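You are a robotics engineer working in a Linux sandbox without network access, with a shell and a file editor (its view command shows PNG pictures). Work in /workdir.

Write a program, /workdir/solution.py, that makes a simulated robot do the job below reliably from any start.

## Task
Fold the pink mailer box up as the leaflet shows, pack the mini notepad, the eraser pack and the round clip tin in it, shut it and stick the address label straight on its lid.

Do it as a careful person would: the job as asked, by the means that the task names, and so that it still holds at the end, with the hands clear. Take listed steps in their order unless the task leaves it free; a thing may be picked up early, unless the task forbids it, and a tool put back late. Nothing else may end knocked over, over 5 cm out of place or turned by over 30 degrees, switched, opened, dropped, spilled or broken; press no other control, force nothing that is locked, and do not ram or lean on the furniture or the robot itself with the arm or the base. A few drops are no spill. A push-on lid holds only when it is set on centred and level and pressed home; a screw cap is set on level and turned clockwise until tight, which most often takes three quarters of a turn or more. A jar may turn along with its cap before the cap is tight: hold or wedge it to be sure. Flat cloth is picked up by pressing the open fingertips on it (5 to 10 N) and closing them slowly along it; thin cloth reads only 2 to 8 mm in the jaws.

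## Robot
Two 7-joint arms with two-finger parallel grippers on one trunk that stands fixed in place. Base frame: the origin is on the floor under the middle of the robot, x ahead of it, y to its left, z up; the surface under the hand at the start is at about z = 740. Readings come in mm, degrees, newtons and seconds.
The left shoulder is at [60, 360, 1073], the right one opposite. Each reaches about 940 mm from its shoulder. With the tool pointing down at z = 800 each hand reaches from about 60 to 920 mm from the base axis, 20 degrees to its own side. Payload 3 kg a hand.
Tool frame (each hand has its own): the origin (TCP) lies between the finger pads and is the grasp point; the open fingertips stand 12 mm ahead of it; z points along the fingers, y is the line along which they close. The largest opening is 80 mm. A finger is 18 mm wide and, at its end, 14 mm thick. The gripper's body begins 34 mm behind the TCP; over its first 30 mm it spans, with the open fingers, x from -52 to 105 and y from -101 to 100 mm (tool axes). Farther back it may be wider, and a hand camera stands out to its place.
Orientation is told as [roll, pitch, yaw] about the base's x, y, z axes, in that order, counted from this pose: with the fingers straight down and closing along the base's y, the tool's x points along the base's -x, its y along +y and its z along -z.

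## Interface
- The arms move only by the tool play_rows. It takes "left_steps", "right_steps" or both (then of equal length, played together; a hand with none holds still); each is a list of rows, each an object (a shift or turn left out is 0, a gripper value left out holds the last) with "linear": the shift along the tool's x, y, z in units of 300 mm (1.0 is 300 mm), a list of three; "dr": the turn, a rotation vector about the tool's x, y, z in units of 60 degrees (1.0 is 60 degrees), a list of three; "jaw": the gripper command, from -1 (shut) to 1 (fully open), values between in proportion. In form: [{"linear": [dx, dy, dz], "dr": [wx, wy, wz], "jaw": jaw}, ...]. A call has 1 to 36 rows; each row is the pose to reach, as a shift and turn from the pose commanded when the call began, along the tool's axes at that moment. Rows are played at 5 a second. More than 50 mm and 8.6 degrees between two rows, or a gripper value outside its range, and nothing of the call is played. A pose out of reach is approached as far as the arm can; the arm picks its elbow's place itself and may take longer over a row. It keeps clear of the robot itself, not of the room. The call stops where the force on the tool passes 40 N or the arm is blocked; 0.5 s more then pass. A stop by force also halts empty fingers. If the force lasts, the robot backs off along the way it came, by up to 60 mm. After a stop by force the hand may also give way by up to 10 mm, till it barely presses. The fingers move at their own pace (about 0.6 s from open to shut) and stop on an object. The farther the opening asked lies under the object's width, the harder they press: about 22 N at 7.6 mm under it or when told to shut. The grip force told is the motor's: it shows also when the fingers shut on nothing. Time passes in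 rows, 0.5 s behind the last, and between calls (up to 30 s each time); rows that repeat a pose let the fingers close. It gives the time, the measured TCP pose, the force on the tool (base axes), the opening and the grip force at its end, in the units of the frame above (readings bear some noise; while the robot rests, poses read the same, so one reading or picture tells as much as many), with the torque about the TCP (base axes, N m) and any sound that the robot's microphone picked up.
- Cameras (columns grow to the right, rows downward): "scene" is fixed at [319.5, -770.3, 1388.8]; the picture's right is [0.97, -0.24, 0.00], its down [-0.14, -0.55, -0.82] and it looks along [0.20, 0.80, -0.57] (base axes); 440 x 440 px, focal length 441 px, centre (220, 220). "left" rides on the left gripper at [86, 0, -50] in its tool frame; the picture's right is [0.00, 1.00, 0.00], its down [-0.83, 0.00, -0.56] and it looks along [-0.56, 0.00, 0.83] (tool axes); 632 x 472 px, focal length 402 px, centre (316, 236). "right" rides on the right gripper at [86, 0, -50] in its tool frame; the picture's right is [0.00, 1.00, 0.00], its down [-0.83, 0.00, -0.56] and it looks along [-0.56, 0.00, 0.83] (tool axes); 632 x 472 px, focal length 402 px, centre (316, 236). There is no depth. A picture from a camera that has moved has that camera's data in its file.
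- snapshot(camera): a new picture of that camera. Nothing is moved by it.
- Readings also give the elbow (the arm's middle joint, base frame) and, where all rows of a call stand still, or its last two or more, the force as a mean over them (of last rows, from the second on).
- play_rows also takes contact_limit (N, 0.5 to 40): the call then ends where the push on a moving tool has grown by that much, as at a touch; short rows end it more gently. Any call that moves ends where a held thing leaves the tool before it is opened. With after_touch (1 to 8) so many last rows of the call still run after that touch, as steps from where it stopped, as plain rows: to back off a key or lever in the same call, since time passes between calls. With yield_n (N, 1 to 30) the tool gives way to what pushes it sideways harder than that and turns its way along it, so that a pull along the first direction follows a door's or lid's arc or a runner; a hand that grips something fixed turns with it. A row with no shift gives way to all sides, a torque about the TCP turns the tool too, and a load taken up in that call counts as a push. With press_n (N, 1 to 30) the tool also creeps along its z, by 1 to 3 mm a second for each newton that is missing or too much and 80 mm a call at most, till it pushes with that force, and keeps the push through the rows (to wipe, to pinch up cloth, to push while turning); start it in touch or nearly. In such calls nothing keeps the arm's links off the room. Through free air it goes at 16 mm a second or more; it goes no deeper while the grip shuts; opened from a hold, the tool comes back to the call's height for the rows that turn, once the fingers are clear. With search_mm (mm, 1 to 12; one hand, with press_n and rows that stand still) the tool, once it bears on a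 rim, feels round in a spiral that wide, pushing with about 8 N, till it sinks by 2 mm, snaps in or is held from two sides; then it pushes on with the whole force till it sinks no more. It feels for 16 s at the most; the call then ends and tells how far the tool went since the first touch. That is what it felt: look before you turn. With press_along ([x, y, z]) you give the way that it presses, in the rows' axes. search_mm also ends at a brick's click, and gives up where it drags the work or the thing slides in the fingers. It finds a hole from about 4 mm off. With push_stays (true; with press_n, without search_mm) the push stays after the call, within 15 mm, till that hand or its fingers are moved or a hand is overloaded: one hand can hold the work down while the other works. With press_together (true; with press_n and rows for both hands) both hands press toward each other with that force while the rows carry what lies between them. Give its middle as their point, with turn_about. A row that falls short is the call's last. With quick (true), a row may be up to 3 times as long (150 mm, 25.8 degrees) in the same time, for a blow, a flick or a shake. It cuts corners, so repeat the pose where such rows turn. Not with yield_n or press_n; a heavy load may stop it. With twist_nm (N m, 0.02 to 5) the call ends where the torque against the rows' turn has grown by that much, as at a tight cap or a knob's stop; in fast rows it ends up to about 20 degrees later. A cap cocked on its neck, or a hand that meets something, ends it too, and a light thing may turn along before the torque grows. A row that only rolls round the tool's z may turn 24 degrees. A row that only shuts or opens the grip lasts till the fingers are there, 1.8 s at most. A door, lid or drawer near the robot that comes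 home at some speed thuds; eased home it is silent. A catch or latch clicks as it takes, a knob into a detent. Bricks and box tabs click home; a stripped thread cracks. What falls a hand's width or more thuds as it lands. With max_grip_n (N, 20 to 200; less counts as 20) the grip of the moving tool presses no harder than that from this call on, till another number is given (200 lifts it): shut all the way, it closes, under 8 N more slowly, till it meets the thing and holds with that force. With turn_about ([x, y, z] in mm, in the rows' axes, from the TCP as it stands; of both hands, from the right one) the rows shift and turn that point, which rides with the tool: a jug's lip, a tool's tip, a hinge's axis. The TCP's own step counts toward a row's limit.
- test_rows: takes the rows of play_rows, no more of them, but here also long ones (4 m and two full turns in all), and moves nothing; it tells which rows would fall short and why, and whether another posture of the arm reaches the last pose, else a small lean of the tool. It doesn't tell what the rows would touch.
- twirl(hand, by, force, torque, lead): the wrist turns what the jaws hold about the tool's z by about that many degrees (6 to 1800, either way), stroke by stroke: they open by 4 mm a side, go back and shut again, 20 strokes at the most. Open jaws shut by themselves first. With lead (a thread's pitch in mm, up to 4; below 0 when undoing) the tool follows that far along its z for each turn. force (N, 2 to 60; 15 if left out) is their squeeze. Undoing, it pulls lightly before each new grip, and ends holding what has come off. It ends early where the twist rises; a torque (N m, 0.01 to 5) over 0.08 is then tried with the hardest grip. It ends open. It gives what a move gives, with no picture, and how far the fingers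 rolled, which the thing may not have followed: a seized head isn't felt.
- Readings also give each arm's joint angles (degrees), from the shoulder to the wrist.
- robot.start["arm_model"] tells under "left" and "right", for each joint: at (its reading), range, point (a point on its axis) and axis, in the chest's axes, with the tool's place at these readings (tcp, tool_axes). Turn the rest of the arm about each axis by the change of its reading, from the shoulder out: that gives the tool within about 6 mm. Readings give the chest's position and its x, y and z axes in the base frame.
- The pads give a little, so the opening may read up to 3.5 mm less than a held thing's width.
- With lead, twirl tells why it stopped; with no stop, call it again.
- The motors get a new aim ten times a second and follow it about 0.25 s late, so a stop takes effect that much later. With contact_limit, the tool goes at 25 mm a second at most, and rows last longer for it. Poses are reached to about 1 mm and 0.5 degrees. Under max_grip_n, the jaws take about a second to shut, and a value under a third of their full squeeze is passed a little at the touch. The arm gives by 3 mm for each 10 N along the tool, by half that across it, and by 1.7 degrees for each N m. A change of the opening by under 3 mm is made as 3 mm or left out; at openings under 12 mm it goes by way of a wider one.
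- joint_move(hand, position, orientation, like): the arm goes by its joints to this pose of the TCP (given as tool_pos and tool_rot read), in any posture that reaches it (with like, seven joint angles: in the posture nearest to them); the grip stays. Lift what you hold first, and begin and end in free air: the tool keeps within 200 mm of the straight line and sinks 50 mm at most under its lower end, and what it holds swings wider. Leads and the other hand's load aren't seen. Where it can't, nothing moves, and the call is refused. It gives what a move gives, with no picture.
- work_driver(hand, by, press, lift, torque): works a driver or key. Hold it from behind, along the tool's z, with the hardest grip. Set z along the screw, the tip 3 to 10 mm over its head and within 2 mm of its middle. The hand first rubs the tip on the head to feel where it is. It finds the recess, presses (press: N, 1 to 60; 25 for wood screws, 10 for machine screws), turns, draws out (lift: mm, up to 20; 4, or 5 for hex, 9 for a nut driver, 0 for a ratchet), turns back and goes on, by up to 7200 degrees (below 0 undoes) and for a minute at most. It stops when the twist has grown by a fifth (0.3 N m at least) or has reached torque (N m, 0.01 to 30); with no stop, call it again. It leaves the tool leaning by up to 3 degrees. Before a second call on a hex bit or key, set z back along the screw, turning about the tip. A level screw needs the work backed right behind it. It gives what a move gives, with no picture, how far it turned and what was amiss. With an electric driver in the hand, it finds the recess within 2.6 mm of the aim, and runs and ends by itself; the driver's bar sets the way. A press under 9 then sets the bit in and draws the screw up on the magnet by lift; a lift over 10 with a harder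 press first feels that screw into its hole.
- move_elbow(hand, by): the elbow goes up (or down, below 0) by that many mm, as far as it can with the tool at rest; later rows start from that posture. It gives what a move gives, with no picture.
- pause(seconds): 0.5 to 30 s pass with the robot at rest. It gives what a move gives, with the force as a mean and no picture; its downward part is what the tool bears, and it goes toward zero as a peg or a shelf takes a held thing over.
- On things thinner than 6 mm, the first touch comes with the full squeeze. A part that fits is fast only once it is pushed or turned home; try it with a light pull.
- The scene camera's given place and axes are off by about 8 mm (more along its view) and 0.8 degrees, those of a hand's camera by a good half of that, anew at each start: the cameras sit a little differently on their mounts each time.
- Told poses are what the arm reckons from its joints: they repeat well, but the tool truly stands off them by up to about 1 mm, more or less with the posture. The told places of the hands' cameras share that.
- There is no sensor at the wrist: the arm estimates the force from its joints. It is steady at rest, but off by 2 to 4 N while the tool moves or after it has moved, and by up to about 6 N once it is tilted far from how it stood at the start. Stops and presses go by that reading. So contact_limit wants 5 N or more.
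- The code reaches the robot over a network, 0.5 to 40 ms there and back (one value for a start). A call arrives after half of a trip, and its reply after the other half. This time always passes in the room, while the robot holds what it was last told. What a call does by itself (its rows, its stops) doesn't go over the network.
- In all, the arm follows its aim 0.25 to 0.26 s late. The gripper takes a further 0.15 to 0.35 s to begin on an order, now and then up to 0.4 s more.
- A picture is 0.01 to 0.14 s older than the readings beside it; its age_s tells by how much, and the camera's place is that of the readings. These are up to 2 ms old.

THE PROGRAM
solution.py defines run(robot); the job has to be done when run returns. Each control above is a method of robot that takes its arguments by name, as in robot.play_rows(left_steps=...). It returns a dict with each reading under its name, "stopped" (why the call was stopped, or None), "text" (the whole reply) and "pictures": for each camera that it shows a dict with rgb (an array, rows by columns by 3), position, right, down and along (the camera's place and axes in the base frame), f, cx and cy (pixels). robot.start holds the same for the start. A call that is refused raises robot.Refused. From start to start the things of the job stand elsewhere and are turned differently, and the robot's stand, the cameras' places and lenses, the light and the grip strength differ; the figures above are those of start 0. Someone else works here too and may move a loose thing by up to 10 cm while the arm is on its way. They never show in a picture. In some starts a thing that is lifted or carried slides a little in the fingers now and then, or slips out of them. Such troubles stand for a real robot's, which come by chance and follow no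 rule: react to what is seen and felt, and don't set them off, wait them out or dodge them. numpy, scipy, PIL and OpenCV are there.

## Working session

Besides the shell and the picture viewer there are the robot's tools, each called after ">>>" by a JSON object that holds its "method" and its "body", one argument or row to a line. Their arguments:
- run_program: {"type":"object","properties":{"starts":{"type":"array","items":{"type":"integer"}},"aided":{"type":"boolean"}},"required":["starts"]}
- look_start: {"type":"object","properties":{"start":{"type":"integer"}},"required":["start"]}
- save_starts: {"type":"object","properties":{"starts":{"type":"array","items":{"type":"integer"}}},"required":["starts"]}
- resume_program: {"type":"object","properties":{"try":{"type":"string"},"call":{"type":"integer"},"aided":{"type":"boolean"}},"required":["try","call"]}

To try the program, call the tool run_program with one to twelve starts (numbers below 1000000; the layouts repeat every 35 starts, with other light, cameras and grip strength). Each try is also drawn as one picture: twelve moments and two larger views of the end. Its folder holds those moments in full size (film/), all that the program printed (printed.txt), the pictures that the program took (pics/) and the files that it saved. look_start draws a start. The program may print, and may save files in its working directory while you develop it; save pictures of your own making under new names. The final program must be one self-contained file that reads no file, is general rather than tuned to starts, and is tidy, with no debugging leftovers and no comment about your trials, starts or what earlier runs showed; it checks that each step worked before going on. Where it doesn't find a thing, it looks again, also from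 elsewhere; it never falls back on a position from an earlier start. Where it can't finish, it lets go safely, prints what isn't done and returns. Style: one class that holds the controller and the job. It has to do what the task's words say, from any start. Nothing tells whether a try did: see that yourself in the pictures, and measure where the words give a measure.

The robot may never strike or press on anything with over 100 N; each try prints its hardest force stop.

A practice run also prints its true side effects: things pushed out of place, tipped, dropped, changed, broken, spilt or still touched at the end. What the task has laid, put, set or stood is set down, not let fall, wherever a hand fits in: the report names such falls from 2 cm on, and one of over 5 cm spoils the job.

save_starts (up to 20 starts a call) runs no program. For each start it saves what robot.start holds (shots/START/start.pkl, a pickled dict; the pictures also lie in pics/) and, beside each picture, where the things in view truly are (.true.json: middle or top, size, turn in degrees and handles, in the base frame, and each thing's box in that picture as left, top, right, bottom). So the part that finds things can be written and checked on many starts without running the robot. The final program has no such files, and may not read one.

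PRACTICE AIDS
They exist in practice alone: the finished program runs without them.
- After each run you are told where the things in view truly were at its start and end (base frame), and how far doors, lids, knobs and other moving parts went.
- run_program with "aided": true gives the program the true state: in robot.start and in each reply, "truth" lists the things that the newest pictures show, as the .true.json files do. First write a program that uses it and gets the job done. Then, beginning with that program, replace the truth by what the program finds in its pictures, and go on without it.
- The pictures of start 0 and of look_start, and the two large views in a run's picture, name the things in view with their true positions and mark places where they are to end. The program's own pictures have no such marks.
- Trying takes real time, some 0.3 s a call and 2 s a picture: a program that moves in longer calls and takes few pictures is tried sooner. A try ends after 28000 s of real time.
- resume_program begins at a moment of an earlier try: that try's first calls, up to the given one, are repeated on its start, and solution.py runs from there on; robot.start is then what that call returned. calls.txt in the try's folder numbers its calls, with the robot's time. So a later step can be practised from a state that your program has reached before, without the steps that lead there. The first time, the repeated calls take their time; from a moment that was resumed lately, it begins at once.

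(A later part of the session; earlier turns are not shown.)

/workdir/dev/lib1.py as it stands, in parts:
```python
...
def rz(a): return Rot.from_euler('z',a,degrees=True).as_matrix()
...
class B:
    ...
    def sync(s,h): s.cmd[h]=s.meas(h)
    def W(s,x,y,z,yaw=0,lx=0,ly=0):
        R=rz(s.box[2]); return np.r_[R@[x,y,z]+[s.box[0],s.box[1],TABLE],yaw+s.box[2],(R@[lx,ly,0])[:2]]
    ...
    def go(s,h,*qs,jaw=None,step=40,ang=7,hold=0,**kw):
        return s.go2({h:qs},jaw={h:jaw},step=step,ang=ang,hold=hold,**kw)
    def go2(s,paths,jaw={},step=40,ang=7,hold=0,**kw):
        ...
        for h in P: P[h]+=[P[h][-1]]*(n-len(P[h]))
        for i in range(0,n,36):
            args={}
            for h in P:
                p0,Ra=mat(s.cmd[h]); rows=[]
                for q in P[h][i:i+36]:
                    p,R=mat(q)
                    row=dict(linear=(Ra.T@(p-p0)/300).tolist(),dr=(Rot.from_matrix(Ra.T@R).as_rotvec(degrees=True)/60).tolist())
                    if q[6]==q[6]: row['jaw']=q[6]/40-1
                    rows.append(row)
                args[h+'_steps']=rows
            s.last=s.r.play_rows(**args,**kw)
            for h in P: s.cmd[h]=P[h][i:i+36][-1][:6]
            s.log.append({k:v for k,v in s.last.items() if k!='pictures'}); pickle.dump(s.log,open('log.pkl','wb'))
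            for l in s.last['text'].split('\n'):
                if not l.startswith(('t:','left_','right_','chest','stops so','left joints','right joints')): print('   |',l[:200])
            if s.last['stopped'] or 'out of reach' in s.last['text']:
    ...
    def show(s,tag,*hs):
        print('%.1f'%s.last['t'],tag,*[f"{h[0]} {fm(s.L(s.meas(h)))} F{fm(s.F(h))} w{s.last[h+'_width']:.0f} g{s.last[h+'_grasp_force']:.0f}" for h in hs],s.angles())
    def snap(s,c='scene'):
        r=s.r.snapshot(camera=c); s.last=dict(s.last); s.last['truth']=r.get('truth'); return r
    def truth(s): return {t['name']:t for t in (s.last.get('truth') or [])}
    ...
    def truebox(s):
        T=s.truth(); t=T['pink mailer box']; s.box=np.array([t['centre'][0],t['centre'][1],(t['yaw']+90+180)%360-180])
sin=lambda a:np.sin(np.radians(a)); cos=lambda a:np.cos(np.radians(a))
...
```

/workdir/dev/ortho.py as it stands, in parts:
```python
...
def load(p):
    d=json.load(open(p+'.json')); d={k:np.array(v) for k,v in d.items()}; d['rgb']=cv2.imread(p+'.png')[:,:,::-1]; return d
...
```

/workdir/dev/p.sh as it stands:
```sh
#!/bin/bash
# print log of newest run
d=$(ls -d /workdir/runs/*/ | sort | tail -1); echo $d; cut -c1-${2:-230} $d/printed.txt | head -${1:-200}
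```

>>> {"method": "run_program", "body": {
  "starts": [0],
  "aided": true
}}

```text
start 0: the program crashed; ended at 18 s after 14 calls; force stops 0; side effects: none; picture: runs/014_start0/film.png
truly, at the start (base frame, mm): pink mailer box middle [461.0, -8.0, 741.0], turned -100.0 degrees; mini notepad middle [459.0, 330.0, 748.0], turned -101.0 degrees; pink mailer box inside top [464.0, -9.0, 743.0], turned -100.0 degrees; eraser pack middle [623.0, 186.0, 748.0], turned -102.0 degrees; round clip tin middle [407.0, 236.0, 748.0], turned 23.0 degrees; address label middle [624.0, -355.0, 815.0], turned -104.0 degrees; pink mailer box right lid wing middle [619.0, -146.0, 741.0], turned to 0.0 degrees (shut 90.0, open 0.0); pink mailer box right back ear middle [528.0, -137.0, 741.0], turned to 0.0 degrees (shut 90.0, open 0.0); pink mailer box lid middle [638.0, -40.0, 741.0], turned to -0.0 degrees (shut 90.0, open 0.0); pink mailer box right outer wall middle [438.0, -134.0, 741.0], turned to -0.0 degrees (shut 90.0, open 0.0); pink mailer box back wall middle [550.0, -24.0, 741.0], turned to -0.0 degrees (shut 90.0, open 0.0); pink mailer box right wall top middle [431.0, -171.0, 741.0], turned to 0.0 degrees (shut 90.0, open 0.0); label feeder middle [666.0, -365.0, 777.0], turned -104.0 degrees; pink mailer box right inner wall middle [424.0, -208.0, 741.0], turned to 0.0 degrees (shut 90.0, open 0.0); pink mailer box tuck flap middle [722.0, -56.0, 741.0], turned to -0.0 degrees (shut 90.0, open 0.0); pink mailer box right front ear middle [352.0, -105.0, 741.0], turned to -0.0 degrees (shut 90.0, open 0.0)
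truly, at the end (base frame, mm): pink mailer box middle [447.0, -8.0, 742.0], turned -98.0 degrees; mini notepad middle [459.0, 330.0, 748.0], turned -101.0 degrees; pink mailer box inside top [451.0, -9.0, 743.0], turned -98.0 degrees; eraser pack middle [623.0, 186.0, 748.0], turned -102.0 degrees; address label middle [624.0, -355.0, 815.0], turned -104.0 degrees; pink mailer box front wall middle [357.0, 4.0, 742.0], turned to 1.2 degrees (shut 90.0, open 0.0); pink mailer box right front ear middle [343.0, -110.0, 742.0], turned to 0.1 degrees (shut 90.0, open 0.0); pink mailer box right outer wall middle [430.0, -135.0, 742.0], turned to 0.0 degrees (shut 90.0, open 0.0); pink mailer box right wall top middle [425.0, -172.0, 742.0], turned to 0.0 degrees (shut 90.0, open 0.0); pink mailer box left outer wall middle [464.0, 119.0, 742.0], turned to 0.0 degrees (shut 90.0, open 0.0); pink mailer box back wall middle [537.0, -20.0, 742.0], turned to -0.0 degrees (shut 90.0, open 0.0); pink mailer box right inner wall middle [420.0, -209.0, 742.0], turned to 0.0 degrees (shut 90.0, open 0.0); pink mailer box right back ear middle [520.0, -134.0, 742.0], turned to 0.1 degrees (shut 90.0, open 0.0); pink mailer box left wall top middle [469.0, 156.0, 742.0], turned to -0.0 degrees (shut 90.0, open 0.0); pink mailer box left back ear middle [551.0, 94.0, 742.0], turned to 0.0 degrees (shut 90.0, open 0.0); pink mailer box left inner wall middle [474.0, 193.0, 742.0], turned to 0.0 degrees (shut 90.0, open 0.0)
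truly, parts that move: pink mailer box right lid wing turns from 90 (shut) to 0 (open) degrees: 0 at the start, 0 to 0 on the way, 0 at the end; pink mailer box right back ear turns from 90 (shut) to 0 (open) degrees: 0 at the start, 0 to 0.1 on the way, 0.1 at the end; pink mailer box lid turns from 90 (shut) to 0 (open) degrees: -0 at the start, -0 to -0 on the way, -0 at the end; pink mailer box right outer wall turns from 90 (shut) to 0 (open) degrees: -0 at the start, -0 to -0 on the way, 0 at the end; pink mailer box back wall turns from 90 (shut) to 0 (open) degrees: -0 at the start, -0 to -0 on the way, -0 at the end; pink mailer box right wall top turns from 90 (shut) to 0 (open) degrees: 0 at the start, 0 to 0 on the way, 0 at the end; pink mailer box right inner wall turns from 90 (shut) to 0 (open) degrees: 0 at the start, 0 to 0 on the way, 0 at the end; pink mailer box tuck flap turns from 90 (shut) to 0 (open) degrees: -0 at the start, -0 to -0 on the way, -0 at the end
5.1 down r [0.4 0 3.3 90 0 0] F[-6.1 -3.9 18.1] w80 g0 box[461 -8.0 741],-10,0
6.8 drag r [4.4 1.0 3.2 89 -0 -0] F[6.2 1.6 13.9] w79 g0 box[442 -7.0 741],-7,0
10.8 in r [-100 -29.7 -8.4 90 -18.2 0] F[-1.3 0 1.8] w75 g0 box[442 -7.0 742],-8,0
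12.3 shut r [-93 -29.7 -5.8 90 -18.3 -0] F[-2.6 2.3 2.7] w57 g1 box[443 -7.0 741],-8,0
14.2 to 23 r [-93 -29.9 7.7 90 4.9 -0] F[-2.4 2.3 0] w56 g0 box[447 -8.0 742],-8,0
16.2 to 48 r [-86 -29.4 24.0 90 29.7 -0] F[-2.1 -0.9 1.2] w56 g0 box[447 -7.0 742],-8,0
17.9 back r [-93 -29.6 5.5 90 0 -0] F[-1.3 1.8 0] w56 g0 box[447 -8.0 742],-8,0
Traceback (most recent call last):
  File "solution.py", line 117, in run
    b.go(h,b.cmd[h]+[0,0,3,0,0,0],jaw=g+25,hold=2)
    ~~~~^^^^^^^^^^^^^^^^^^^^^^^^^^^^^^^^^^^^^^^^^^
  File "solution.py", line 33, in go
    return s.go2({h:qs},jaw={h:jaw},step=step,ang=ang,hold=hold,**kw)
           ~~~~~^^^^^^^^^^^^^^^^^^^^^^^^^^^^^^^^^^^^^^^^^^^^^^^^^^^^^
  File "solution.py", line 57, in go2
    s.last=s.r.play_rows(**args,**kw)
           ~~~~~~~~~~~~~^^^^^^^^^^^^^
Refused: 1.0937821793467544 is not a number from -1 to 1
```

```bash
cd /workdir; sed -i "s/row\['jaw'\]=q\[6\]\/40-1/row['jaw']=float(np.clip(q[6]\/40-1,-1,1))/" dev/lib1.py; cat dev/lib1.py > solution.py; cat >> solution.py <<'E'
def run(robot):
    b=B(robot); b.truebox(); W=b.W; h='right'
    b.go(h,W(60,0,150,0),W(60,0,15,0),jaw=80)
    x=60; sg=1
    for z,step in ((0,2),(-4,2),(-4,10),(-7,4),(-7,4)):
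        b.go(h,W(x,0,z,0),step=8,hold=1); b.show('down',h)
        for k in range(2):
            x+=20*sg; b.go(h,W(x,0,z,0),step=step); b.show('drag z%d step%d'%(z,step),h)
        sg=-sg
    b.go(h,W(x,0,20,0),W(x,-250,20,0),W(x+30,-230,20,0),jaw=0)
    b.go(h,W(x+30,-230,-6,0),step=8,hold=1); b.show('table',h)
    for d in (60,30): b.go(h,W(x+d,-230,-6,0),step=4); b.show('slide',h)
E
```

```text
(no output)
```

>>> {"method": "run_program", "body": {
  "starts": [0],
  "aided": true
}}

```text
start 0: the program ran to its end; ended at 32 s after 20 calls; force stops 8, the hardest at 40 N; side effects: none; picture: runs/015_start0/film.png
truly, at the start (base frame, mm): pink mailer box middle [461.0, -8.0, 741.0], turned -100.0 degrees; mini notepad middle [459.0, 330.0, 748.0], turned -101.0 degrees; pink mailer box inside top [464.0, -9.0, 743.0], turned -100.0 degrees; eraser pack middle [623.0, 186.0, 748.0], turned -102.0 degrees; round clip tin middle [407.0, 236.0, 748.0], turned 23.0 degrees; address label middle [624.0, -355.0, 815.0], turned -104.0 degrees; pink mailer box right lid wing middle [619.0, -146.0, 741.0], turned to 0.0 degrees (shut 90.0, open 0.0); pink mailer box right back ear middle [528.0, -137.0, 741.0], turned to 0.0 degrees (shut 90.0, open 0.0); pink mailer box lid middle [638.0, -40.0, 741.0], turned to -0.0 degrees (shut 90.0, open 0.0); pink mailer box right outer wall middle [438.0, -134.0, 741.0], turned to -0.0 degrees (shut 90.0, open 0.0); pink mailer box back wall middle [550.0, -24.0, 741.0], turned to -0.0 degrees (shut 90.0, open 0.0); pink mailer box right wall top middle [431.0, -171.0, 741.0], turned to 0.0 degrees (shut 90.0, open 0.0); label feeder middle [666.0, -365.0, 777.0], turned -104.0 degrees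; pink mailer box right inner wall middle [424.0, -208.0, 741.0], turned to 0.0 degrees (shut 90.0, open 0.0); pink mailer box tuck flap middle [722.0, -56.0, 741.0], turned to -0.0 degrees (shut 90.0, open 0.0); pink mailer box right front ear middle [352.0, -105.0, 741.0], turned to -0.0 degrees (shut 90.0, open 0.0)
truly, at the end (base frame, mm): pink mailer box middle [454.0, -2.0, 742.0], turned -101.0 degrees; mini notepad middle [459.0, 330.0, 748.0], turned -101.0 degrees; eraser pack middle [623.0, 186.0, 748.0], turned -102.0 degrees; round clip tin middle [407.0, 236.0, 748.0], turned 23.0 degrees; address label middle [624.0, -355.0, 815.0], turned -104.0 degrees; pink mailer box right back ear middle [520.0, -132.0, 742.0], turned to 0.8 degrees (shut 90.0, open 0.0); pink mailer box right lid wing middle [611.0, -142.0, 742.0], turned to 0.3 degrees (shut 90.0, open 0.0); pink mailer box right inner wall middle [416.0, -201.0, 742.0], turned to 0.0 degrees (shut 90.0, open 0.0); pink mailer box right wall top middle [423.0, -165.0, 742.0], turned to -0.0 degrees (shut 90.0, open 0.0); label feeder middle [666.0, -365.0, 777.0], turned -104.0 degrees; pink mailer box right outer wall middle [430.0, -127.0, 742.0], turned to 0.0 degrees (shut 90.0, open 0.0); pink mailer box lid middle [631.0, -36.0, 742.0], turned to 0.0 degrees (shut 90.0, open 0.0); pink mailer box back wall middle [544.0, -19.0, 741.0], turned to -0.0 degrees (shut 90.0, open 0.0); pink mailer box right front ear middle [344.0, -98.0, 742.0], turned to 0.0 degrees (shut 90.0, open 0.0); pink mailer box tuck flap middle [715.0, -52.0, 742.0], turned to 0.0 degrees (shut 90.0, open 0.0); pink mailer box front wall middle [365.0, 16.0, 742.0], turned to 0.0 degrees (shut 90.0, open 0.0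)
truly, parts that move: pink mailer box right lid wing turns from 90 (shut) to 0 (open) degrees: 0 at the start, 0 to 0.3 on the way, 0.3 at the end; pink mailer box right back ear turns from 90 (shut) to 0 (open) degrees: 0 at the start, 0 to 0.8 on the way, 0.8 at the end; pink mailer box lid turns from 90 (shut) to 0 (open) degrees: -0 at the start, -0 to 0.2 on the way, 0 at the end; pink mailer box right outer wall turns from 90 (shut) to 0 (open) degrees: -0 at the start, -0 to 0.1 on the way, 0 at the end; pink mailer box back wall turns from 90 (shut) to 0 (open) degrees: -0 at the start, -0 to -0 on the way, -0 at the end; pink mailer box right wall top turns from 90 (shut) to 0 (open) degrees: 0 at the start, 0 to 0 on the way, -0 at the end; pink mailer box right inner wall turns from 90 (shut) to 0 (open) degrees: 0 at the start, 0 to 0 on the way, 0 at the end; pink mailer box tuck flap turns from 90 (shut) to 0 (open) degrees: -0 at the start, -0 to -0 on the way, 0 at the end
0.4 0] F[3.7 -0 15.3] w80 g0 box[474 -9.0 742],-10,0
15.2 drag z-4 step2 r [65 0.3 3.1 -0 -0.4 0] F[4.4 0 16.9] w80 g0 box[456 -5.0 742],-11,0
16.1 down r [65 0.3 3.0 -0 -0.5 0] F[4.6 0 16.4] w80 g0 box[456 -5.0 742],-11,0
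   | stopped in row 3 (right hand): the force on the tool passed its limit at 40 N (the readings are from after the stop); the commanded pose is now the measured one
17.3 drag z-4 step10 r [72 -0 3.3 -0 0 0] F[-2.4 0.8 3.2] w80 g0 box[461 -5.0 742],-11,0
   | stopped in row 2 (right hand): the force on the tool passed its limit at 40 N (the readings are from after the stop); the commanded pose is now the measured one
18.1 drag z-4 step10 r [75 0.9 3.3 -0 0 0] F[-1.8 0 2.3] w80 g0 box[462 -5.0 741],-11,0
   | stopped in row 5 (right hand): the force on the tool passed its limit at 40 N (the readings are from after the stop); the commanded pose is now the measured one
19.5 down r [91 2.6 3.3 -0 0 0] F[-1.7 0.5 1.4] w80 g0 box[475 -6.0 741],-11,0
20.9 drag z-7 step4 r [86 2.2 3.3 -0 -0.7 -0] F[6.5 1.0 18.9] w80 g0 box[470 -5.0 742],-11,0
   | stopped in row 6 (right hand): the force on the tool passed its limit at 40 N (the readings are from after the stop); the commanded pose is now the measured one
22.6 drag z-7 step4 r [71 1.8 3.3 -0 -0.5 0] F[0.4 0.8 -0.8] w80 g0 box[455 -2.0 741],-11,0
23.7 down r [65 1.7 3.1 0 -0.6 -0] F[6.0 -0 15.8] w80 g0 box[451 -2.0 742],-11,0
   | stopped in row 4 (right hand): the force on the tool passed its limit at 40 N (the readings are from after the stop); the commanded pose is now the measured one
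25.0 drag z-7 step4 r [66 1.8 3.3 -0 -0 0] F[-1.3 2.4 0.7] w80 g0 box[452 -2.0 742],-11,0
   | stopped in row 3 (right hand): the force on the tool passed its limit at 40 N (the readings are from after the stop); the commanded pose is now the measured one
26.0 drag z-7 step4 r [71 2.4 3.4 -0 -0 0] F[-0.7 -0.4 1.7] w80 g0 box[454 -2.0 742],-11,0
   | stopped in row 5 (right hand): the force on the tool passed its limit at 40 N (the readings are from after the stop); the commanded pose is now the measured one
29.9 table r [131 -230 0.6 0 0 0] F[-1.6 2.6 0.4] w10 g0 box[454 -2.0 742],-11,0
   | stopped in row 3 (right hand): the force on the tool passed its limit at 40 N (the readings are from after the stop); the commanded pose is now the measured one
30.9 slide r [133 -230 0.4 0 0 0] F[-1.1 1.4 1.2] w0 g0 box[454 -2.0 742],-11,0
31.8 slide r [133 -230 0.3 0 -0.3 -0] F[1.5 -0.3 13.7] w0 g0 box[454 -2.0 742],-11,0
```

```bash
cd /workdir; dev/p.sh 9 200; python3 - <<'E'
import pickle
L=pickle.load(open('runs/015_start0/log.pkl','rb'))
for l in L[8:10]: print(l['text'][:900])
E
```

```text
/workdir/runs/015_start0/
3.7 down r [60 1.4 3.5 0 -0.3 -0] F[-2.6 3.7 6.3] w80 g0 box[461 -8.0 742],-10,0
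6.4 drag z0 step2 r [79 0.6 3.3 -0 0 0] F[-6.0 1.5 8.7] w80 g0 box[473 -9.0 742],-11,0
9.0 drag z0 step2 r [100 -0 3.3 -0 0 0] F[-6.5 1.5 11.2] w80 g0 box[487 -11.0 742],-10,0
9.9 down r [100 -0 3.2 -0 -0 0] F[-8.3 -0 19.8] w80 g0 box[487 -11.0 742],-10,0
12.4 drag z-4 step2 r [85 -0.6 3.2 -0 -0.4 0] F[3.7 -0 15.3] w80 g0 box[474 -9.0 742],-10,0
15.2 drag z-4 step2 r [65 0.3 3.1 -0 -0.4 0] F[4.4 0 16.9] w80 g0 box[456 -5.0 742],-11,0
16.1 down r [65 0.3 3.0 -0 -0.5 0] F[4.6 0 16.4] w80 g0 box[456 -5.0 742],-11,0
   | stopped in row 3 (right hand): the force on the tool passed its limit at 40 N (the readings are from after the stop); the commanded pose is now the measured one
17.3 drag z-4 step10 r [72 -0 3.3 -0 0 0] F[-2.4 0.8 3.2] w80 g0 box[461 -5.0 742],-11,0
t: 17.3
left_tool_pos: [595.4, 332.4, 1070.3]
left_tool_rot: [0.0, 0.0, 0.0]
left_wrist_force: [-0.2, 0.3, -1.3]
left_wrist_torque: [-0.14, -0.1, 0.14]
left_width: 80.1
left_grasp_force: 0.1
left_joint angles: [2.5, -1.8, 0.5, 120.9, 0.0, 61.0, 3.0]
left_elbow: [132.0, 355.9, 1391.0]
right_tool_pos: [531.9, -20.7, 755.3]
right_tool_rot: [0.0, 0.0, -10.2]
right_wrist_force: [-2.2, 1.2, 3.2]
right_wrist_torque: [-0.26, -0.06, 0.1]
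right_width: 79.8
right_grasp_force: 0.0
right_joint angles: [28.5, 37.3, 6.6, 117.8, -9.4, 25.3, 52.3]
right_elbow: [281.2, -228.8, 1274.8]
right joints allow a turn about the tool's z of: [110.0, -290.0]
chest position: [-0.0, -0.0, 1073.0]
chest axes: [[1.0, 0.0, 0.0], [0.0, 1.0, 0.0], [0.0, 0.0, 1.0]]
stops so far: 1, the hardest at 40 N
stopped in row 3 (right hand): the force on the tool passed its limit at 40 N (the readings are from after the stop); the c
t: 18.1
left_tool_pos: [595.3, 332.4, 1070.4]
left_tool_rot: [0.0, 0.0, 0.0]
left_wrist_force: [0.0, 0.5, -1.5]
left_wrist_torque: [-0.07, -0.1, 0.08]
left_width: 80.1
left_grasp_force: 0.1
left_joint angles: [2.4, -1.9, 0.5, 120.9, 0.0, 61.0, 3.0]
left_elbow: [132.0, 356.0, 1392.1]
right_tool_pos: [535.0, -20.1, 755.3]
right_tool_rot: [0.0, 0.0, -10.1]
right_wrist_force: [-1.7, 0.5, 2.3]
right_wrist_torque: [-0.16, -0.05, 0.15]
right_width: 79.8
right_grasp_force: 0.1
right_joint angles: [28.4, 37.6, 6.6, 117.2, -9.3, 25.7, 52.1]
right_elbow: [281.9, -229.1, 1273.1]
right joints allow a turn about the tool's z of: [110.0, -290.0]
chest position: [-0.1, -0.0, 1073.0]
chest axes: [[1.0, 0.0, 0.0001], [0.0, 1.0, 0.0], [-0.0001, 0.0, 1.0]]
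stops so far: 2, the hardest at 40 N
stopped in row 2 (right hand): the force on the tool passed its limit at 40 N (the readings are from after the stop)
```

```bash
cd /workdir; cat dev/lib1.py > solution.py; cat >> solution.py <<'E'
def run(robot):
    b=B(robot); b.truebox(); W=b.W; h='right'
    b.go(h,W(0,0,150,0),W(0,0,15,0),jaw=80)
    for n,step,dx,dy,da in ((5,5,30,0,0),(5,10,-40,0,0),(10,5,30,0,0),(10,10,-40,0,0),(10,5,0,30,0),(10,5,0,0,15),(5,5,0,0,-15),(16,5,0,-30,0)):
        b.truebox(); o=b.box.copy()
        b.go(h,W(0,0,8,0),W(0,0,2,0),step=8); 
        b.go(h,W(0,0,2,0),hold=3,press_n=n); b.sync(h); z=b.L(b.cmd[h])[2]
        b.go(h,W(dx,dy,z,da),step=step,ang=step/1.5,press_n=n); b.sync(h)
        b.show('n%d step%d %d %d %d'%(n,step,dx,dy,da),h)
        b.go(h,b.cmd[h]+[0,0,10,0,0,0])
        b.truebox(); print('    moved',rz(-o[2])@np.r_[b.box[:2]-o[:2],0],b.box[2]-o[2])
E
```

```text
(no output)
```

>>> {"method": "run_program", "body": {
  "starts": [0],
  "aided": true
}}

```text
start 0: the program ran to its end; ended at 40 s after 33 calls; force stops 4, the hardest at 40 N; side effects: none; picture: runs/016_start0/film.png
truly, at the start (base frame, mm): pink mailer box middle [461.0, -8.0, 741.0], turned -100.0 degrees; mini notepad middle [459.0, 330.0, 748.0], turned -101.0 degrees; pink mailer box inside top [464.0, -9.0, 743.0], turned -100.0 degrees; eraser pack middle [623.0, 186.0, 748.0], turned -102.0 degrees; round clip tin middle [407.0, 236.0, 748.0], turned 23.0 degrees; address label middle [624.0, -355.0, 815.0], turned -104.0 degrees; pink mailer box right lid wing middle [619.0, -146.0, 741.0], turned to 0.0 degrees (shut 90.0, open 0.0); pink mailer box right back ear middle [528.0, -137.0, 741.0], turned to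 0.0 degrees (shut 90.0, open 0.0); pink mailer box lid middle [638.0, -40.0, 741.0], turned to -0.0 degrees (shut 90.0, open 0.0); pink mailer box right outer wall middle [438.0, -134.0, 741.0], turned to -0.0 degrees (shut 90.0, open 0.0); pink mailer box back wall middle [550.0, -24.0, 741.0], turned to -0.0 degrees (shut 90.0, open 0.0); pink mailer box right wall top middle [431.0, -171.0, 741.0], turned to 0.0 degrees (shut 90.0, open 0.0); label feeder middle [666.0, -365.0, 777.0], turned -104.0 degrees; pink mailer box right inner wall middle [424.0, -208.0, 741.0], turned to 0.0 degrees (shut 90.0, open 0.0); pink mailer box tuck flap middle [722.0, -56.0, 741.0], turned to -0.0 degrees (shut 90.0, open 0.0); pink mailer box right front ear middle [352.0, -105.0, 741.0], turned to -0.0 degrees (shut 90.0, open 0.0)
truly, at the end (base frame, mm): pink mailer box middle [450.0, 3.0, 741.0], turned -100.0 degrees; pink mailer box inside top [454.0, 3.0, 743.0], turned -100.0 degrees; eraser pack middle [623.0, 186.0, 748.0], turned -102.0 degrees; address label middle [624.0, -355.0, 815.0], turned -104.0 degrees; pink mailer box front wall middle [361.0, 19.0, 742.0], turned to 0.2 degrees (shut 90.0, open 0.0); pink mailer box back wall middle [540.0, -12.0, 741.0], turned to -0.0 degrees (shut 90.0, open 0.0); pink mailer box left outer wall middle [471.0, 130.0, 742.0], turned to 0.0 degrees (shut 90.0, open 0.0); pink mailer box right outer wall middle [429.0, -123.0, 742.0], turned to 0.0 degrees (shut 90.0, open 0.0); pink mailer box left front ear middle [381.0, 132.0, 742.0], turned to 0.1 degrees (shut 90.0, open 0.0); pink mailer box right front ear middle [343.0, -95.0, 742.0], turned to 0.0 degrees (shut 90.0, open 0.0); pink mailer box left back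 ear middle [558.0, 102.0, 742.0], turned to 0.1 degrees (shut 90.0, open 0.0); pink mailer box right back ear middle [519.0, -125.0, 742.0], turned to 0.0 degrees (shut 90.0, open 0.0); pink mailer box left wall top middle [478.0, 167.0, 742.0], turned to 0.0 degrees (shut 90.0, open 0.0); pink mailer box right wall top middle [423.0, -160.0, 742.0], turned to -0.0 degrees (shut 90.0, open 0.0); pink mailer box lid middle [628.0, -27.0, 742.0], turned to 0.0 degrees (shut 90.0, open 0.0); pink mailer box left inner wall middle [484.0, 204.0, 742.0], turned to 0.0 degrees (shut 90.0, open 0.0)
truly, parts that move: pink mailer box right lid wing turns from 90 (shut) to 0 (open) degrees: 0 at the start, 0 to 0 on the way, 0 at the end; pink mailer box right back ear turns from 90 (shut) to 0 (open) degrees: 0 at the start, 0 to 0 on the way, 0 at the end; pink mailer box lid turns from 90 (shut) to 0 (open) degrees: -0 at the start, -0 to -0 on the way, 0 at the end; pink mailer box right outer wall turns from 90 (shut) to 0 (open) degrees: -0 at the start, -0 to -0 on the way, 0 at the end; pink mailer box back wall turns from 90 (shut) to 0 (open) degrees: -0 at the start, -0 to -0 on the way, -0 at the end; pink mailer box right wall top turns from 90 (shut) to 0 (open) degrees: 0 at the start, 0 to 0 on the way, -0 at the end; pink mailer box right inner wall turns from 90 (shut) to 0 (open) degrees: 0 at the start, 0 to 0 on the way, 0 at the end; pink mailer box tuck flap turns from 90 (shut) to 0 (open) degrees: -0 at the start, -0 to -0 on the way, -0 at the end
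6.6 n5 step5 30 0 0 r [29.5 -0.3 3.3 0 0 0] F[-3.6 2.4 6.6] w80 g0 box[469 -8.0 741],-10,0
    moved [7.9 1.4 0. ] 0.0
   | stopped in row 4 (right hand): the force on the tool passed its limit at 40 N (the readings are from after the stop); the commanded pose is now the measured one
11.7 n5 step10 -40 0 0 r [-41 -0 3.2 0 -0 0] F[-0 0.6 4.0] w79 g0 box[456 -5.0 741],-10,0
    moved [-14.3   0.5   0. ] 0.0
   | stopped in row 5 (right hand): the force on the tool passed its limit at 40 N (the readings are from after the stop); the commanded pose is now the measured one
16.6 n10 step5 30 0 0 r [10.3 -0.3 3.4 0 0 0] F[-1.7 0.5 1.2] w80 g0 box[462 -5.0 741],-10,0
    moved [6.9 1.2 0. ] 0.0
20.9 n10 step10 -40 0 0 r [-38 0.3 3.3 0 -0.3 -0] F[2.0 -0.7 11.0] w80 g0 box[448 -1.0 741],-10,0
    moved [-15.5   1.3   0. ] 0.0
   | stopped in row 5 (right hand): the force on the tool passed its limit at 40 N (the readings are from after the stop); the commanded pose is now the measured one
25.7 n10 step5 0 30 0 r [-0.6 10.3 3.6 0 0.3 -0] F[-1.4 1.0 0.7] w80 g0 box[450 4.0 741],-11,0
    moved [2.1 5.4 0. ] -1.0
30.4 n10 step5 0 0 15 r [0.4 0.6 3.4 14.5 -0 -0] F[-1.8 0.6 11.6] w80 g0 box[450 4.0 741],-9,0
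    moved [0. 0. 0.] 2.0
35.1 n5 step5 0 0 -15 r [0 0 3.3 -14.8 0 0] F[-1.4 1.1 5.3] w80 g0 box[450 4.0 741],-10,0
    moved [0. 0. 0.] -1.0
   | stopped in row 3 (right hand): the force on the tool passed its limit at 40 N (the readings are from after the stop); the commanded pose is now the measured one
39.2 n16 step5 0 -30 0 r [-0.3 0.5 3.3 0 0 0] F[-1.1 0.8 -0] w80 g0 box[450 3.0 741],-10,0
    moved [ 0.2 -1.   0. ] 0.0
```

```bash
cd /workdir; dev/p.sh 60 170 | grep -v "^   | .*press" | head -24;  dev/p.sh 4 250
```

```text
/workdir/runs/016_start0/
6.6 n5 step5 30 0 0 r [29.5 -0.3 3.3 0 0 0] F[-3.6 2.4 6.6] w80 g0 box[469 -8.0 741],-10,0
    moved [7.9 1.4 0. ] 0.0
   | stopped in row 4 (right hand): the force on the tool passed its limit at 40 N (the readings are from after the stop); the commanded pose is now the measured one
11.7 n5 step10 -40 0 0 r [-41 -0 3.2 0 -0 0] F[-0 0.6 4.0] w79 g0 box[456 -5.0 741],-10,0
    moved [-14.3   0.5   0. ] 0.0
   | stopped in row 5 (right hand): the force on the tool passed its limit at 40 N (the readings are from after the stop); the commanded pose is now the measured one
16.6 n10 step5 30 0 0 r [10.3 -0.3 3.4 0 0 0] F[-1.7 0.5 1.2] w80 g0 box[462 -5.0 741],-10,0
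    moved [6.9 1.2 0. ] 0.0
20.9 n10 step10 -40 0 0 r [-38 0.3 3.3 0 -0.3 -0] F[2.0 -0.7 11.0] w80 g0 box[448 -1.0 741],-10,0
    moved [-15.5   1.3   0. ] 0.0
   | stopped in row 5 (right hand): the force on the tool passed its limit at 40 N (the readings are from after the stop); the commanded pose is now the measured one
25.7 n10 step5 0 30 0 r [-0.6 10.3 3.6 0 0.3 -0] F[-1.4 1.0 0.7] w80 g0 box[450 4.0 741],-11,0
    moved [2.1 5.4 0. ] -1.0
30.4 n10 step5 0 0 15 r [0.4 0.6 3.4 14.5 -0 -0] F[-1.8 0.6 11.6] w80 g0 box[450 4.0 741],-9,0
    moved [0. 0. 0.] 2.0
35.1 n5 step5 0 0 -15 r [0 0 3.3 -14.8 0 0] F[-1.4 1.1 5.3] w80 g0 box[450 4.0 741],-10,0
    moved [0. 0. 0.] -1.0
   | stopped in row 3 (right hand): the force on the tool passed its limit at 40 N (the readings are from after the stop); the commanded pose is now the measured one
39.2 n16 step5 0 -30 0 r [-0.3 0.5 3.3 0 0 0] F[-1.1 0.8 -0] w80 g0 box[450 3.0 741],-10,0
    moved [ 0.2 -1.   0. ] 0.0
/workdir/runs/016_start0/
6.6 n5 step5 30 0 0 r [29.5 -0.3 3.3 0 0 0] F[-3.6 2.4 6.6] w80 g0 box[469 -8.0 741],-10,0
    moved [7.9 1.4 0. ] 0.0
   | stopped in row 4 (right hand): the force on the tool passed its limit at 40 N (the readings are from after the stop); the commanded pose is now the measured one
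11.7 n5 step10 -40 0 0 r [-41 -0 3.2 0 -0 0] F[-0 0.6 4.0] w79 g0 box[456 -5.0 741],-10,0
```

```bash
cd /workdir; cat dev/lib1.py > solution.py; cat >> solution.py <<'E'
import re
def first(b,paths,vals,skip):
    t=b.test(paths); m=re.search(r'\(row (\d+): ([^;]*);',t)
    if not m: return 'ok' if 'short' not in t or 'no row' in t else t[:80]
    k=int(m.group(1))-1-skip
    return '%s %s'%(vals[k] if k>=0 else 'pre',m.group(2).replace('the arm would meet ','').replace(' (1 is at the shoulder)','').replace('at its end',''))
def run(robot):
    b=B(robot); W=b.W
    print(b.test({'right':[W(500,-200,200)]}))
    xs=list(range(460,130,-15))
    for yaw in (0,90,180):
        for ly in (0,-25):
            for y in (-20,-100):
                print(yaw,ly,y,[first(b,{'right':[W(500,y-50,150,yaw),W(480,y,-10,yaw,-l,ly)]+[W(x,y,-10,yaw,-l,ly) for x in xs]},xs,2) for l in (0,20,35,50)])
    xs=list(range(400,900,20))
    for yaw in (0,90,180):
        for y in (40,-60):
            print('away',yaw,y,[first(b,{'right':[W(450,y-50,150,yaw),W(400,y,5,yaw,l,0)]+[W(x,y,5,yaw,l,0) for x in xs]},xs,2) for l in (-15,0,15,30,45)])
E
```

```text
(no output)
```

>>> {"method": "run_program", "body": {
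  "starts": [0],
  "aided": true
}}

```text
start 0: the program ran to its end; ended at 3 s after 79 calls; force stops 0; side effects: none; picture: runs/017_start0/film.png
truly, at the start (base frame, mm): pink mailer box middle [461.0, -8.0, 741.0], turned -100.0 degrees; mini notepad middle [459.0, 330.0, 748.0], turned -101.0 degrees; pink mailer box inside top [464.0, -9.0, 743.0], turned -100.0 degrees; eraser pack middle [623.0, 186.0, 748.0], turned -102.0 degrees; round clip tin middle [407.0, 236.0, 748.0], turned 23.0 degrees; address label middle [624.0, -355.0, 815.0], turned -104.0 degrees; pink mailer box right lid wing middle [619.0, -146.0, 741.0], turned to 0.0 degrees (shut 90.0, open 0.0); pink mailer box right back ear middle [528.0, -137.0, 741.0], turned to 0.0 degrees (shut 90.0, open 0.0); pink mailer box lid middle [638.0, -40.0, 741.0], turned to -0.0 degrees (shut 90.0, open 0.0); pink mailer box right outer wall middle [438.0, -134.0, 741.0], turned to -0.0 degrees (shut 90.0, open 0.0); pink mailer box back wall middle [550.0, -24.0, 741.0], turned to -0.0 degrees (shut 90.0, open 0.0); pink mailer box right wall top middle [431.0, -171.0, 741.0], turned to 0.0 degrees (shut 90.0, open 0.0); label feeder middle [666.0, -365.0, 777.0], turned -104.0 degrees; pink mailer box right inner wall middle [424.0, -208.0, 741.0], turned to 0.0 degrees (shut 90.0, open 0.0); pink mailer box tuck flap middle [722.0, -56.0, 741.0], turned to -0.0 degrees (shut 90.0, open 0.0); pink mailer box right front ear middle [352.0, -105.0, 741.0], turned to -0.0 degrees (shut 90.0, open 0.0)
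truly, at the end (base frame, mm): pink mailer box middle [461.0, -8.0, 741.0], turned -100.0 degrees; mini notepad middle [459.0, 330.0, 748.0], turned -101.0 degrees; pink mailer box inside top [464.0, -9.0, 743.0], turned -100.0 degrees; eraser pack middle [623.0, 186.0, 748.0], turned -102.0 degrees; round clip tin middle [407.0, 236.0, 748.0], turned 23.0 degrees; address label middle [624.0, -355.0, 815.0], turned -104.0 degrees; pink mailer box right lid wing middle [619.0, -146.0, 741.0], turned to 0.0 degrees (shut 90.0, open 0.0); pink mailer box right back ear middle [528.0, -137.0, 741.0], turned to 0.0 degrees (shut 90.0, open 0.0); pink mailer box lid middle [638.0, -40.0, 741.0], turned to -0.0 degrees (shut 90.0, open 0.0); pink mailer box right outer wall middle [438.0, -134.0, 741.0], turned to -0.0 degrees (shut 90.0, open 0.0); pink mailer box back wall middle [550.0, -24.0, 741.0], turned to -0.0 degrees (shut 90.0, open 0.0); pink mailer box right wall top middle [431.0, -171.0, 741.0], turned to 0.0 degrees (shut 90.0, open 0.0); label feeder middle [666.0, -365.0, 777.0], turned -104.0 degrees; pink mailer box right inner wall middle [424.0, -208.0, 741.0], turned to 0.0 degrees (shut 90.0, open 0.0); pink mailer box tuck flap middle [722.0, -56.0, 741.0], turned to -0.0 degrees (shut 90.0, open 0.0); pink mailer box right front ear middle [352.0, -105.0, 741.0], turned to -0.0 degrees (shut 90.0, open 0.0)
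truly, parts that move: pink mailer box right lid wing turns from 90 (shut) to 0 (open) degrees: 0 at the start, 0 to 0 on the way, 0 at the end; pink mailer box right back ear turns from 90 (shut) to 0 (open) degrees: 0 at the start, 0 to 0 on the way, 0 at the end; pink mailer box lid turns from 90 (shut) to 0 (open) degrees: -0 at the start, -0 to -0 on the way, -0 at the end; pink mailer box right outer wall turns from 90 (shut) to 0 (open) degrees: -0 at the start, -0 to -0 on the way, -0 at the end; pink mailer box back wall turns from 90 (shut) to 0 (open) degrees: -0 at the start, -0 to -0 on the way, -0 at the end; pink mailer box right wall top turns from 90 (shut) to 0 (open) degrees: 0 at the start, 0 to 0 on the way, 0 at the end; pink mailer box right inner wall turns from 90 (shut) to 0 (open) degrees: 0 at the start, 0 to 0 on the way, 0 at the end; pink mailer box tuck flap turns from 90 (shut) to 0 (open) degrees: -0 at the start, -0 to -0 on the way, -0 at the end
every row is in reach
0 0 -20 ["160 the robot's body", "160 the robot's body", "295 the robot's body", "310 the robot's body"]
0 0 -100 ["160 the robot's body", "160 the robot's body", "295 the robot's body", '355 joint 5, 7 ']
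0 -25 -20 ["175 the robot's body", "190 the robot's body", "340 the robot's body", 'pre joint 2, 5 ']
0 -25 -100 ["175 the robot's body", "190 the robot's body", '385 joint 5, 7 ', 'pre joint 5 ']
90 0 -20 ["205 the robot's body", "250 the robot's body", "280 the robot's body", "310 the robot's body"]
90 0 -100 ["205 the robot's body", "250 the robot's body", "280 the robot's body", "310 the robot's body"]
90 -25 -20 ["205 the robot's body", "265 the robot's body", "295 the robot's body", "310 the robot's body"]
90 -25 -100 ["205 the robot's body", "265 the robot's body", '400 joint 5 ', 'pre joint 5 ']
180 0 -20 ["160 the robot's body", "160 the robot's body", "175 the robot's body", "250 the robot's body"]
180 0 -100 ["160 the robot's body", "160 the robot's body", "175 the robot's body", "250 the robot's body"]
180 -25 -20 ["175 the robot's body", "190 the robot's body", "235 the robot's body", "250 the robot's body"]
180 -25 -100 ["175 the robot's body", "190 the robot's body", '400 joint 5 ', 'pre joint 5 ']
away 0 40 ['820 the arm is stretched', '760 the arm is stretched', '700 the arm is stretched', '640 the arm is stretched', '580 the arm is stretched']
away 0 -60 ['860 the arm is stretched', '820 the arm is stretched', '760 the arm is stretched', '700 the arm is stretched', '640 the arm is stretched']
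away 90 40 ['820 the arm is stretched', '760 the arm is stretched', '700 the arm is stretched', '640 the arm is stretched', '580 the arm is stretched']
away 90 -60 ['860 the arm is stretched', '820 the arm is stretched', '760 the arm is stretched', '700 the arm is stretched', '640 the arm is stretched']
away 180 40 ['820 the arm is stretched', '760 the arm is stretched', '700 the arm is stretched', '640 the arm is stretched', '580 the arm is stretched']
away 180 -60 ['860 the arm is stretched', '820 the arm is stretched', '760 the arm is stretched', '700 the arm is stretched', '640 the arm is stretched']
```

```bash
cd /workdir; cat dev/lib1.py > solution.py; cat >> solution.py <<'E'
def run(robot):
    b=B(robot); b.truebox(); W=b.W; h='right'
    b.go(h,W(318,0,150,0),W(318,0,15,0),jaw=80)
    b.go(h,W(318,0,1.8,0),W(276,0,1.8,0),step=8,hold=1); b.show('push',h)
    b.go(h,W(280,0,60,0),W(0,-30,100,90)); b.snap(); b.truebox(); b.show('free',h)
    def Fk(t,rho,r,g,dz=0):
        P=np.array([-56.5-r*cos(t)+1.5*sin(t),1.5+r*sin(t)+1.5*cos(t)])+g/2*np.array([-cos(rho),-sin(rho)])
        return W(P[0],-30,P[1]+.5+dz,90,-rho,0)
    def G(t,rho,r): f=90-rho-t; return (68.8-r)*sin(f)+3*cos(f)
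    t0=0
    for k,(rho,r) in enumerate(((30,6),(30,22),(25,30),(20,30))):
        if k>=2: rho=90-t0
        g=G(t0,rho,r)
        up=np.r_[-sin(rho),0,cos(rho),0,0,0]
        b.go(h,Fk(t0,rho,r,g+20)+50*up,jaw=g+20)
        b.go(h,Fk(t0,rho,r,g+20,3 if k==0 else 0),step=15,hold=1); b.show('in',h)
        b.go(h,Fk(t0,rho,r,g,3 if k==0 else 0),jaw=max(0,g),step=3,hold=2); b.show('shut',h)
        b.go(h,Fk(t0,rho,r,g,-6 if k==0 else -2),step=3,hold=1); b.show('press',h)
        b.go(h,b.cmd[h],jaw=max(0,g-3.5),hold=2); b.show('tight',h)
        for d0,d1 in((0,15),(15,30),(30,45),(45,rho+30)) if k==0 else ((0,rho+5),(rho+5,rho+30)):
            b.go(h,*[Fk(t0+d,rho-d,r,g,-6 if k==0 else -2) for d in np.linspace(d0,d1,5)[1:]],hold=2); b.snap(); b.show('to %.0f'%(t0+d1),h)
            if b.last['stopped']: return
        d=d1-30
        b.go(h,*[Fk(t0+e,rho-e,r,g,-1) for e in np.linspace(d1,d,6)[1:]],hold=1); b.show('back',h)
        b.go(h,b.cmd[h]+[0,0,5,0,0,0],hold=1)
        b.go(h,b.cmd[h]+[-5,0,0,0,0,0],jaw=g+25,hold=2)
        b.go(h,b.cmd[h]+[0,0,55,0,0,0]); b.snap(); b.show('free',h)
        b.truebox(); t0=b.truth()['pink mailer box front wall']['now']
        if t0<10: return
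E
```

```text
(no output)
```

>>> {"method": "run_program", "body": {
  "starts": [0],
  "aided": true
}}

```text
start 0: the program crashed; ended at 65 s after 50 calls; force stops 0; side effects: none; picture: runs/018_start0/film.png
truly, at the start (base frame, mm): pink mailer box middle [461.0, -8.0, 741.0], turned -100.0 degrees; mini notepad middle [459.0, 330.0, 748.0], turned -101.0 degrees; pink mailer box inside top [464.0, -9.0, 743.0], turned -100.0 degrees; eraser pack middle [623.0, 186.0, 748.0], turned -102.0 degrees; round clip tin middle [407.0, 236.0, 748.0], turned 23.0 degrees; address label middle [624.0, -355.0, 815.0], turned -104.0 degrees; pink mailer box right lid wing middle [619.0, -146.0, 741.0], turned to 0.0 degrees (shut 90.0, open 0.0); pink mailer box right back ear middle [528.0, -137.0, 741.0], turned to 0.0 degrees (shut 90.0, open 0.0); pink mailer box lid middle [638.0, -40.0, 741.0], turned to -0.0 degrees (shut 90.0, open 0.0); pink mailer box right outer wall middle [438.0, -134.0, 741.0], turned to -0.0 degrees (shut 90.0, open 0.0); pink mailer box back wall middle [550.0, -24.0, 741.0], turned to -0.0 degrees (shut 90.0, open 0.0); pink mailer box right wall top middle [431.0, -171.0, 741.0], turned to 0.0 degrees (shut 90.0, open 0.0); label feeder middle [666.0, -365.0, 777.0], turned -104.0 degrees; pink mailer box right inner wall middle [424.0, -208.0, 741.0], turned to 0.0 degrees (shut 90.0, open 0.0); pink mailer box tuck flap middle [722.0, -56.0, 741.0], turned to -0.0 degrees (shut 90.0, open 0.0); pink mailer box right front ear middle [352.0, -105.0, 741.0], turned to -0.0 degrees (shut 90.0, open 0.0)
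truly, at the end (base frame, mm): pink mailer box middle [482.0, -5.0, 742.0], turned -98.0 degrees; pink mailer box inside top [486.0, -6.0, 743.0], turned -98.0 degrees; eraser pack middle [623.0, 186.0, 748.0], turned -102.0 degrees; round clip tin middle [393.0, 239.0, 748.0], turned 24.0 degrees; address label middle [624.0, -355.0, 815.0], turned -104.0 degrees; pink mailer box front wall middle [395.0, 8.0, 754.0], turned to 22.3 degrees (shut 90.0, open 0.0); pink mailer box right front ear middle [379.0, -106.0, 754.0], turned to 0.0 degrees (shut 90.0, open 0.0); pink mailer box left front ear middle [413.0, 121.0, 754.0], turned to 0.0 degrees (shut 90.0, open 0.0); pink mailer box right outer wall middle [464.0, -132.0, 742.0], turned to 0.0 degrees (shut 90.0, open 0.0); pink mailer box left outer wall middle [501.0, 122.0, 742.0], turned to 0.0 degrees (shut 90.0, open 0.0); pink mailer box right inner wall middle [453.0, -206.0, 742.0], turned to 0.0 degrees (shut 90.0, open 0.0); pink mailer box back wall middle [572.0, -18.0, 742.0], turned to -0.2 degrees (shut 90.0, open 0.0); pink mailer box right back ear middle [554.0, -132.0, 742.0], turned to 0.0 degrees (shut 90.0, open 0.0); pink mailer box left wall top middle [506.0, 159.0, 742.0], turned to 0.0 degrees (shut 90.0, open 0.0); pink mailer box left back ear middle [587.0, 96.0, 742.0], turned to 0.0 degrees (shut 90.0, open 0.0); pink mailer box left inner wall middle [512.0, 196.0, 742.0], turned to 0.0 degrees (shut 90.0, open 0.0)
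truly, parts that move: pink mailer box right lid wing turns from 90 (shut) to 0 (open) degrees: 0 at the start, 0 to 0 on the way, 0 at the end; pink mailer box right back ear turns from 90 (shut) to 0 (open) degrees: 0 at the start, 0 to 0 on the way, 0 at the end; pink mailer box lid turns from 90 (shut) to 0 (open) degrees: -0 at the start, -0 to 1 on the way, 0.1 at the end; pink mailer box right outer wall turns from 90 (shut) to 0 (open) degrees: -0 at the start, -0.2 to -0 on the way, 0 at the end; pink mailer box back wall turns from 90 (shut) to 0 (open) degrees: -0 at the start, -0.4 to 2 on the way, -0.2 at the end; pink mailer box right wall top turns from 90 (shut) to 0 (open) degrees: 0 at the start, 0 to 0.1 on the way, 0.1 at the end; pink mailer box right inner wall turns from 90 (shut) to 0 (open) degrees: 0 at the start, 0 to 0 on the way, 0 at the end; pink mailer box tuck flap turns from 90 (shut) to 0 (open) degrees: -0 at the start, -0 to -0 on the way, 0 at the end
 fw=52 box[429 -2.0 741],-10,0
25.0 back r [-89 -29.9 5.7 90 0 0] F[-0.6 1.6 -0.4] w52 g0 fw=23 box[429 -3.0 742],-10,0
27.9 free r [-93 -31 66 90 0 0] F[-0.3 1.8 -1.2] w80 g0 fw=23 box[429 -3.0 742],-10,0
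31.0 in r [-98 -30 -0.6 90 -30.0 0] F[0 3.0 1.0] w51 g0 fw=23 box[429 -3.0 742],-10,0
32.8 shut r [-89 -29.8 4.1 90 -30.0 0] F[-0.3 1.7 0.8] w31 g0 fw=17 box[426 -3.0 742],-11,0
33.7 press r [-89 -29.7 2.5 90 -30 0] F[-0.3 1.3 1.3] w31 g0 fw=17 box[426 -3.0 742],-11,0
34.8 tight r [-90 -29.6 2.5 90 -30.0 0] F[-0 1.2 1.4] w27 g0 fw=17 box[426 -3.0 742],-11,0
37.4 to 58 r [-81 -29.6 21.4 90 4.9 -0] F[-0.6 0.5 -1.4] w28 g2 bw=2 fw=40 box[431 -3.0 744],-10,2
39.1 to 83 r [-71 -29.7 30 90 29.4 -0] F[-2.1 0.5 2.0] w28 g2 bw=2 fw=64 box[433 -3.0 744],-10,2
   | stopped in row 6 (right hand): the held thing left the tool; the commanded pose is now the measured one
41.0 back r [-84 -29.9 19.6 90 -0 0] F[-1.4 1.2 -1.0] w27 g0 bw=2 fw=36 box[430 -3.0 744],-10,2
44.0 free r [-89 -31 80 90 -0 0] F[-1.3 0.8 -0.9] w56 g0 fw=30 box[427 -4.0 742],-10,0
   | right hand out of reach, approached as far as the arm can: row 9 (row 9: the arm would meet the robot's body; short by 5.0 mm and 4.0 degrees)
   | right hand out of reach, approached as far as the arm can: row 1 (row 1: the arm would meet the robot's body; short by 12.0 mm and 1.0 degrees)
47.1 in r [-127 -37 37 90 -56 0] F[0.6 2.8 -1.9] w23 g0 fw=30 box[427 -4.0 742],-10,0
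53.1 shut r [-83 -29.7 17.3 90 -60 -0] F[2.1 2.1 0.6] w2 g0 fw=17 box[469 -4.0 742],-9,0
54.1 press r [-83 -29.9 15.6 90 -60 -0] F[1.7 2.0 0.9] w2 g0 fw=16 box[469 -4.0 742],-9,0
55.2 tight r [-83 -29.9 15.7 90 -60 -0] F[2.2 2.0 0.4] w0 g17 fw=16 box[469 -4.0 742],-9,0
58.5 to 95 r [-55 -29.1 29.8 90 4.9 -0.3] F[-2.5 2.3 0.5] w0 g18 box[482 -5.0 742],-8,0
60.3 to 120 r [-42 -29.2 26.1 90 30 0] F[-0.6 1.5 0.4] w0 g17 box[482 -5.0 742],-8,0
62.1 back r [-58 -29.4 31 90 0 -0.3] F[-1.8 0.6 -0.3] w0 g17 box[482 -5.0 742],-8,0
65.1 free r [-62 -31 91 90 0 -0.3] F[-0.7 2.3 0] w28 g0 box[482 -5.0 742],-8,0
Traceback (most recent call last):
  File "solution.py", line 120, in run
    b.truebox(); t0=b.truth()['pink mailer box front wall']['now']
                    ~~~~~~~~~^^^^^^^^^^^^^^^^^^^^^^^^^^^^^^
KeyError: 'pink mailer box front wall'
```

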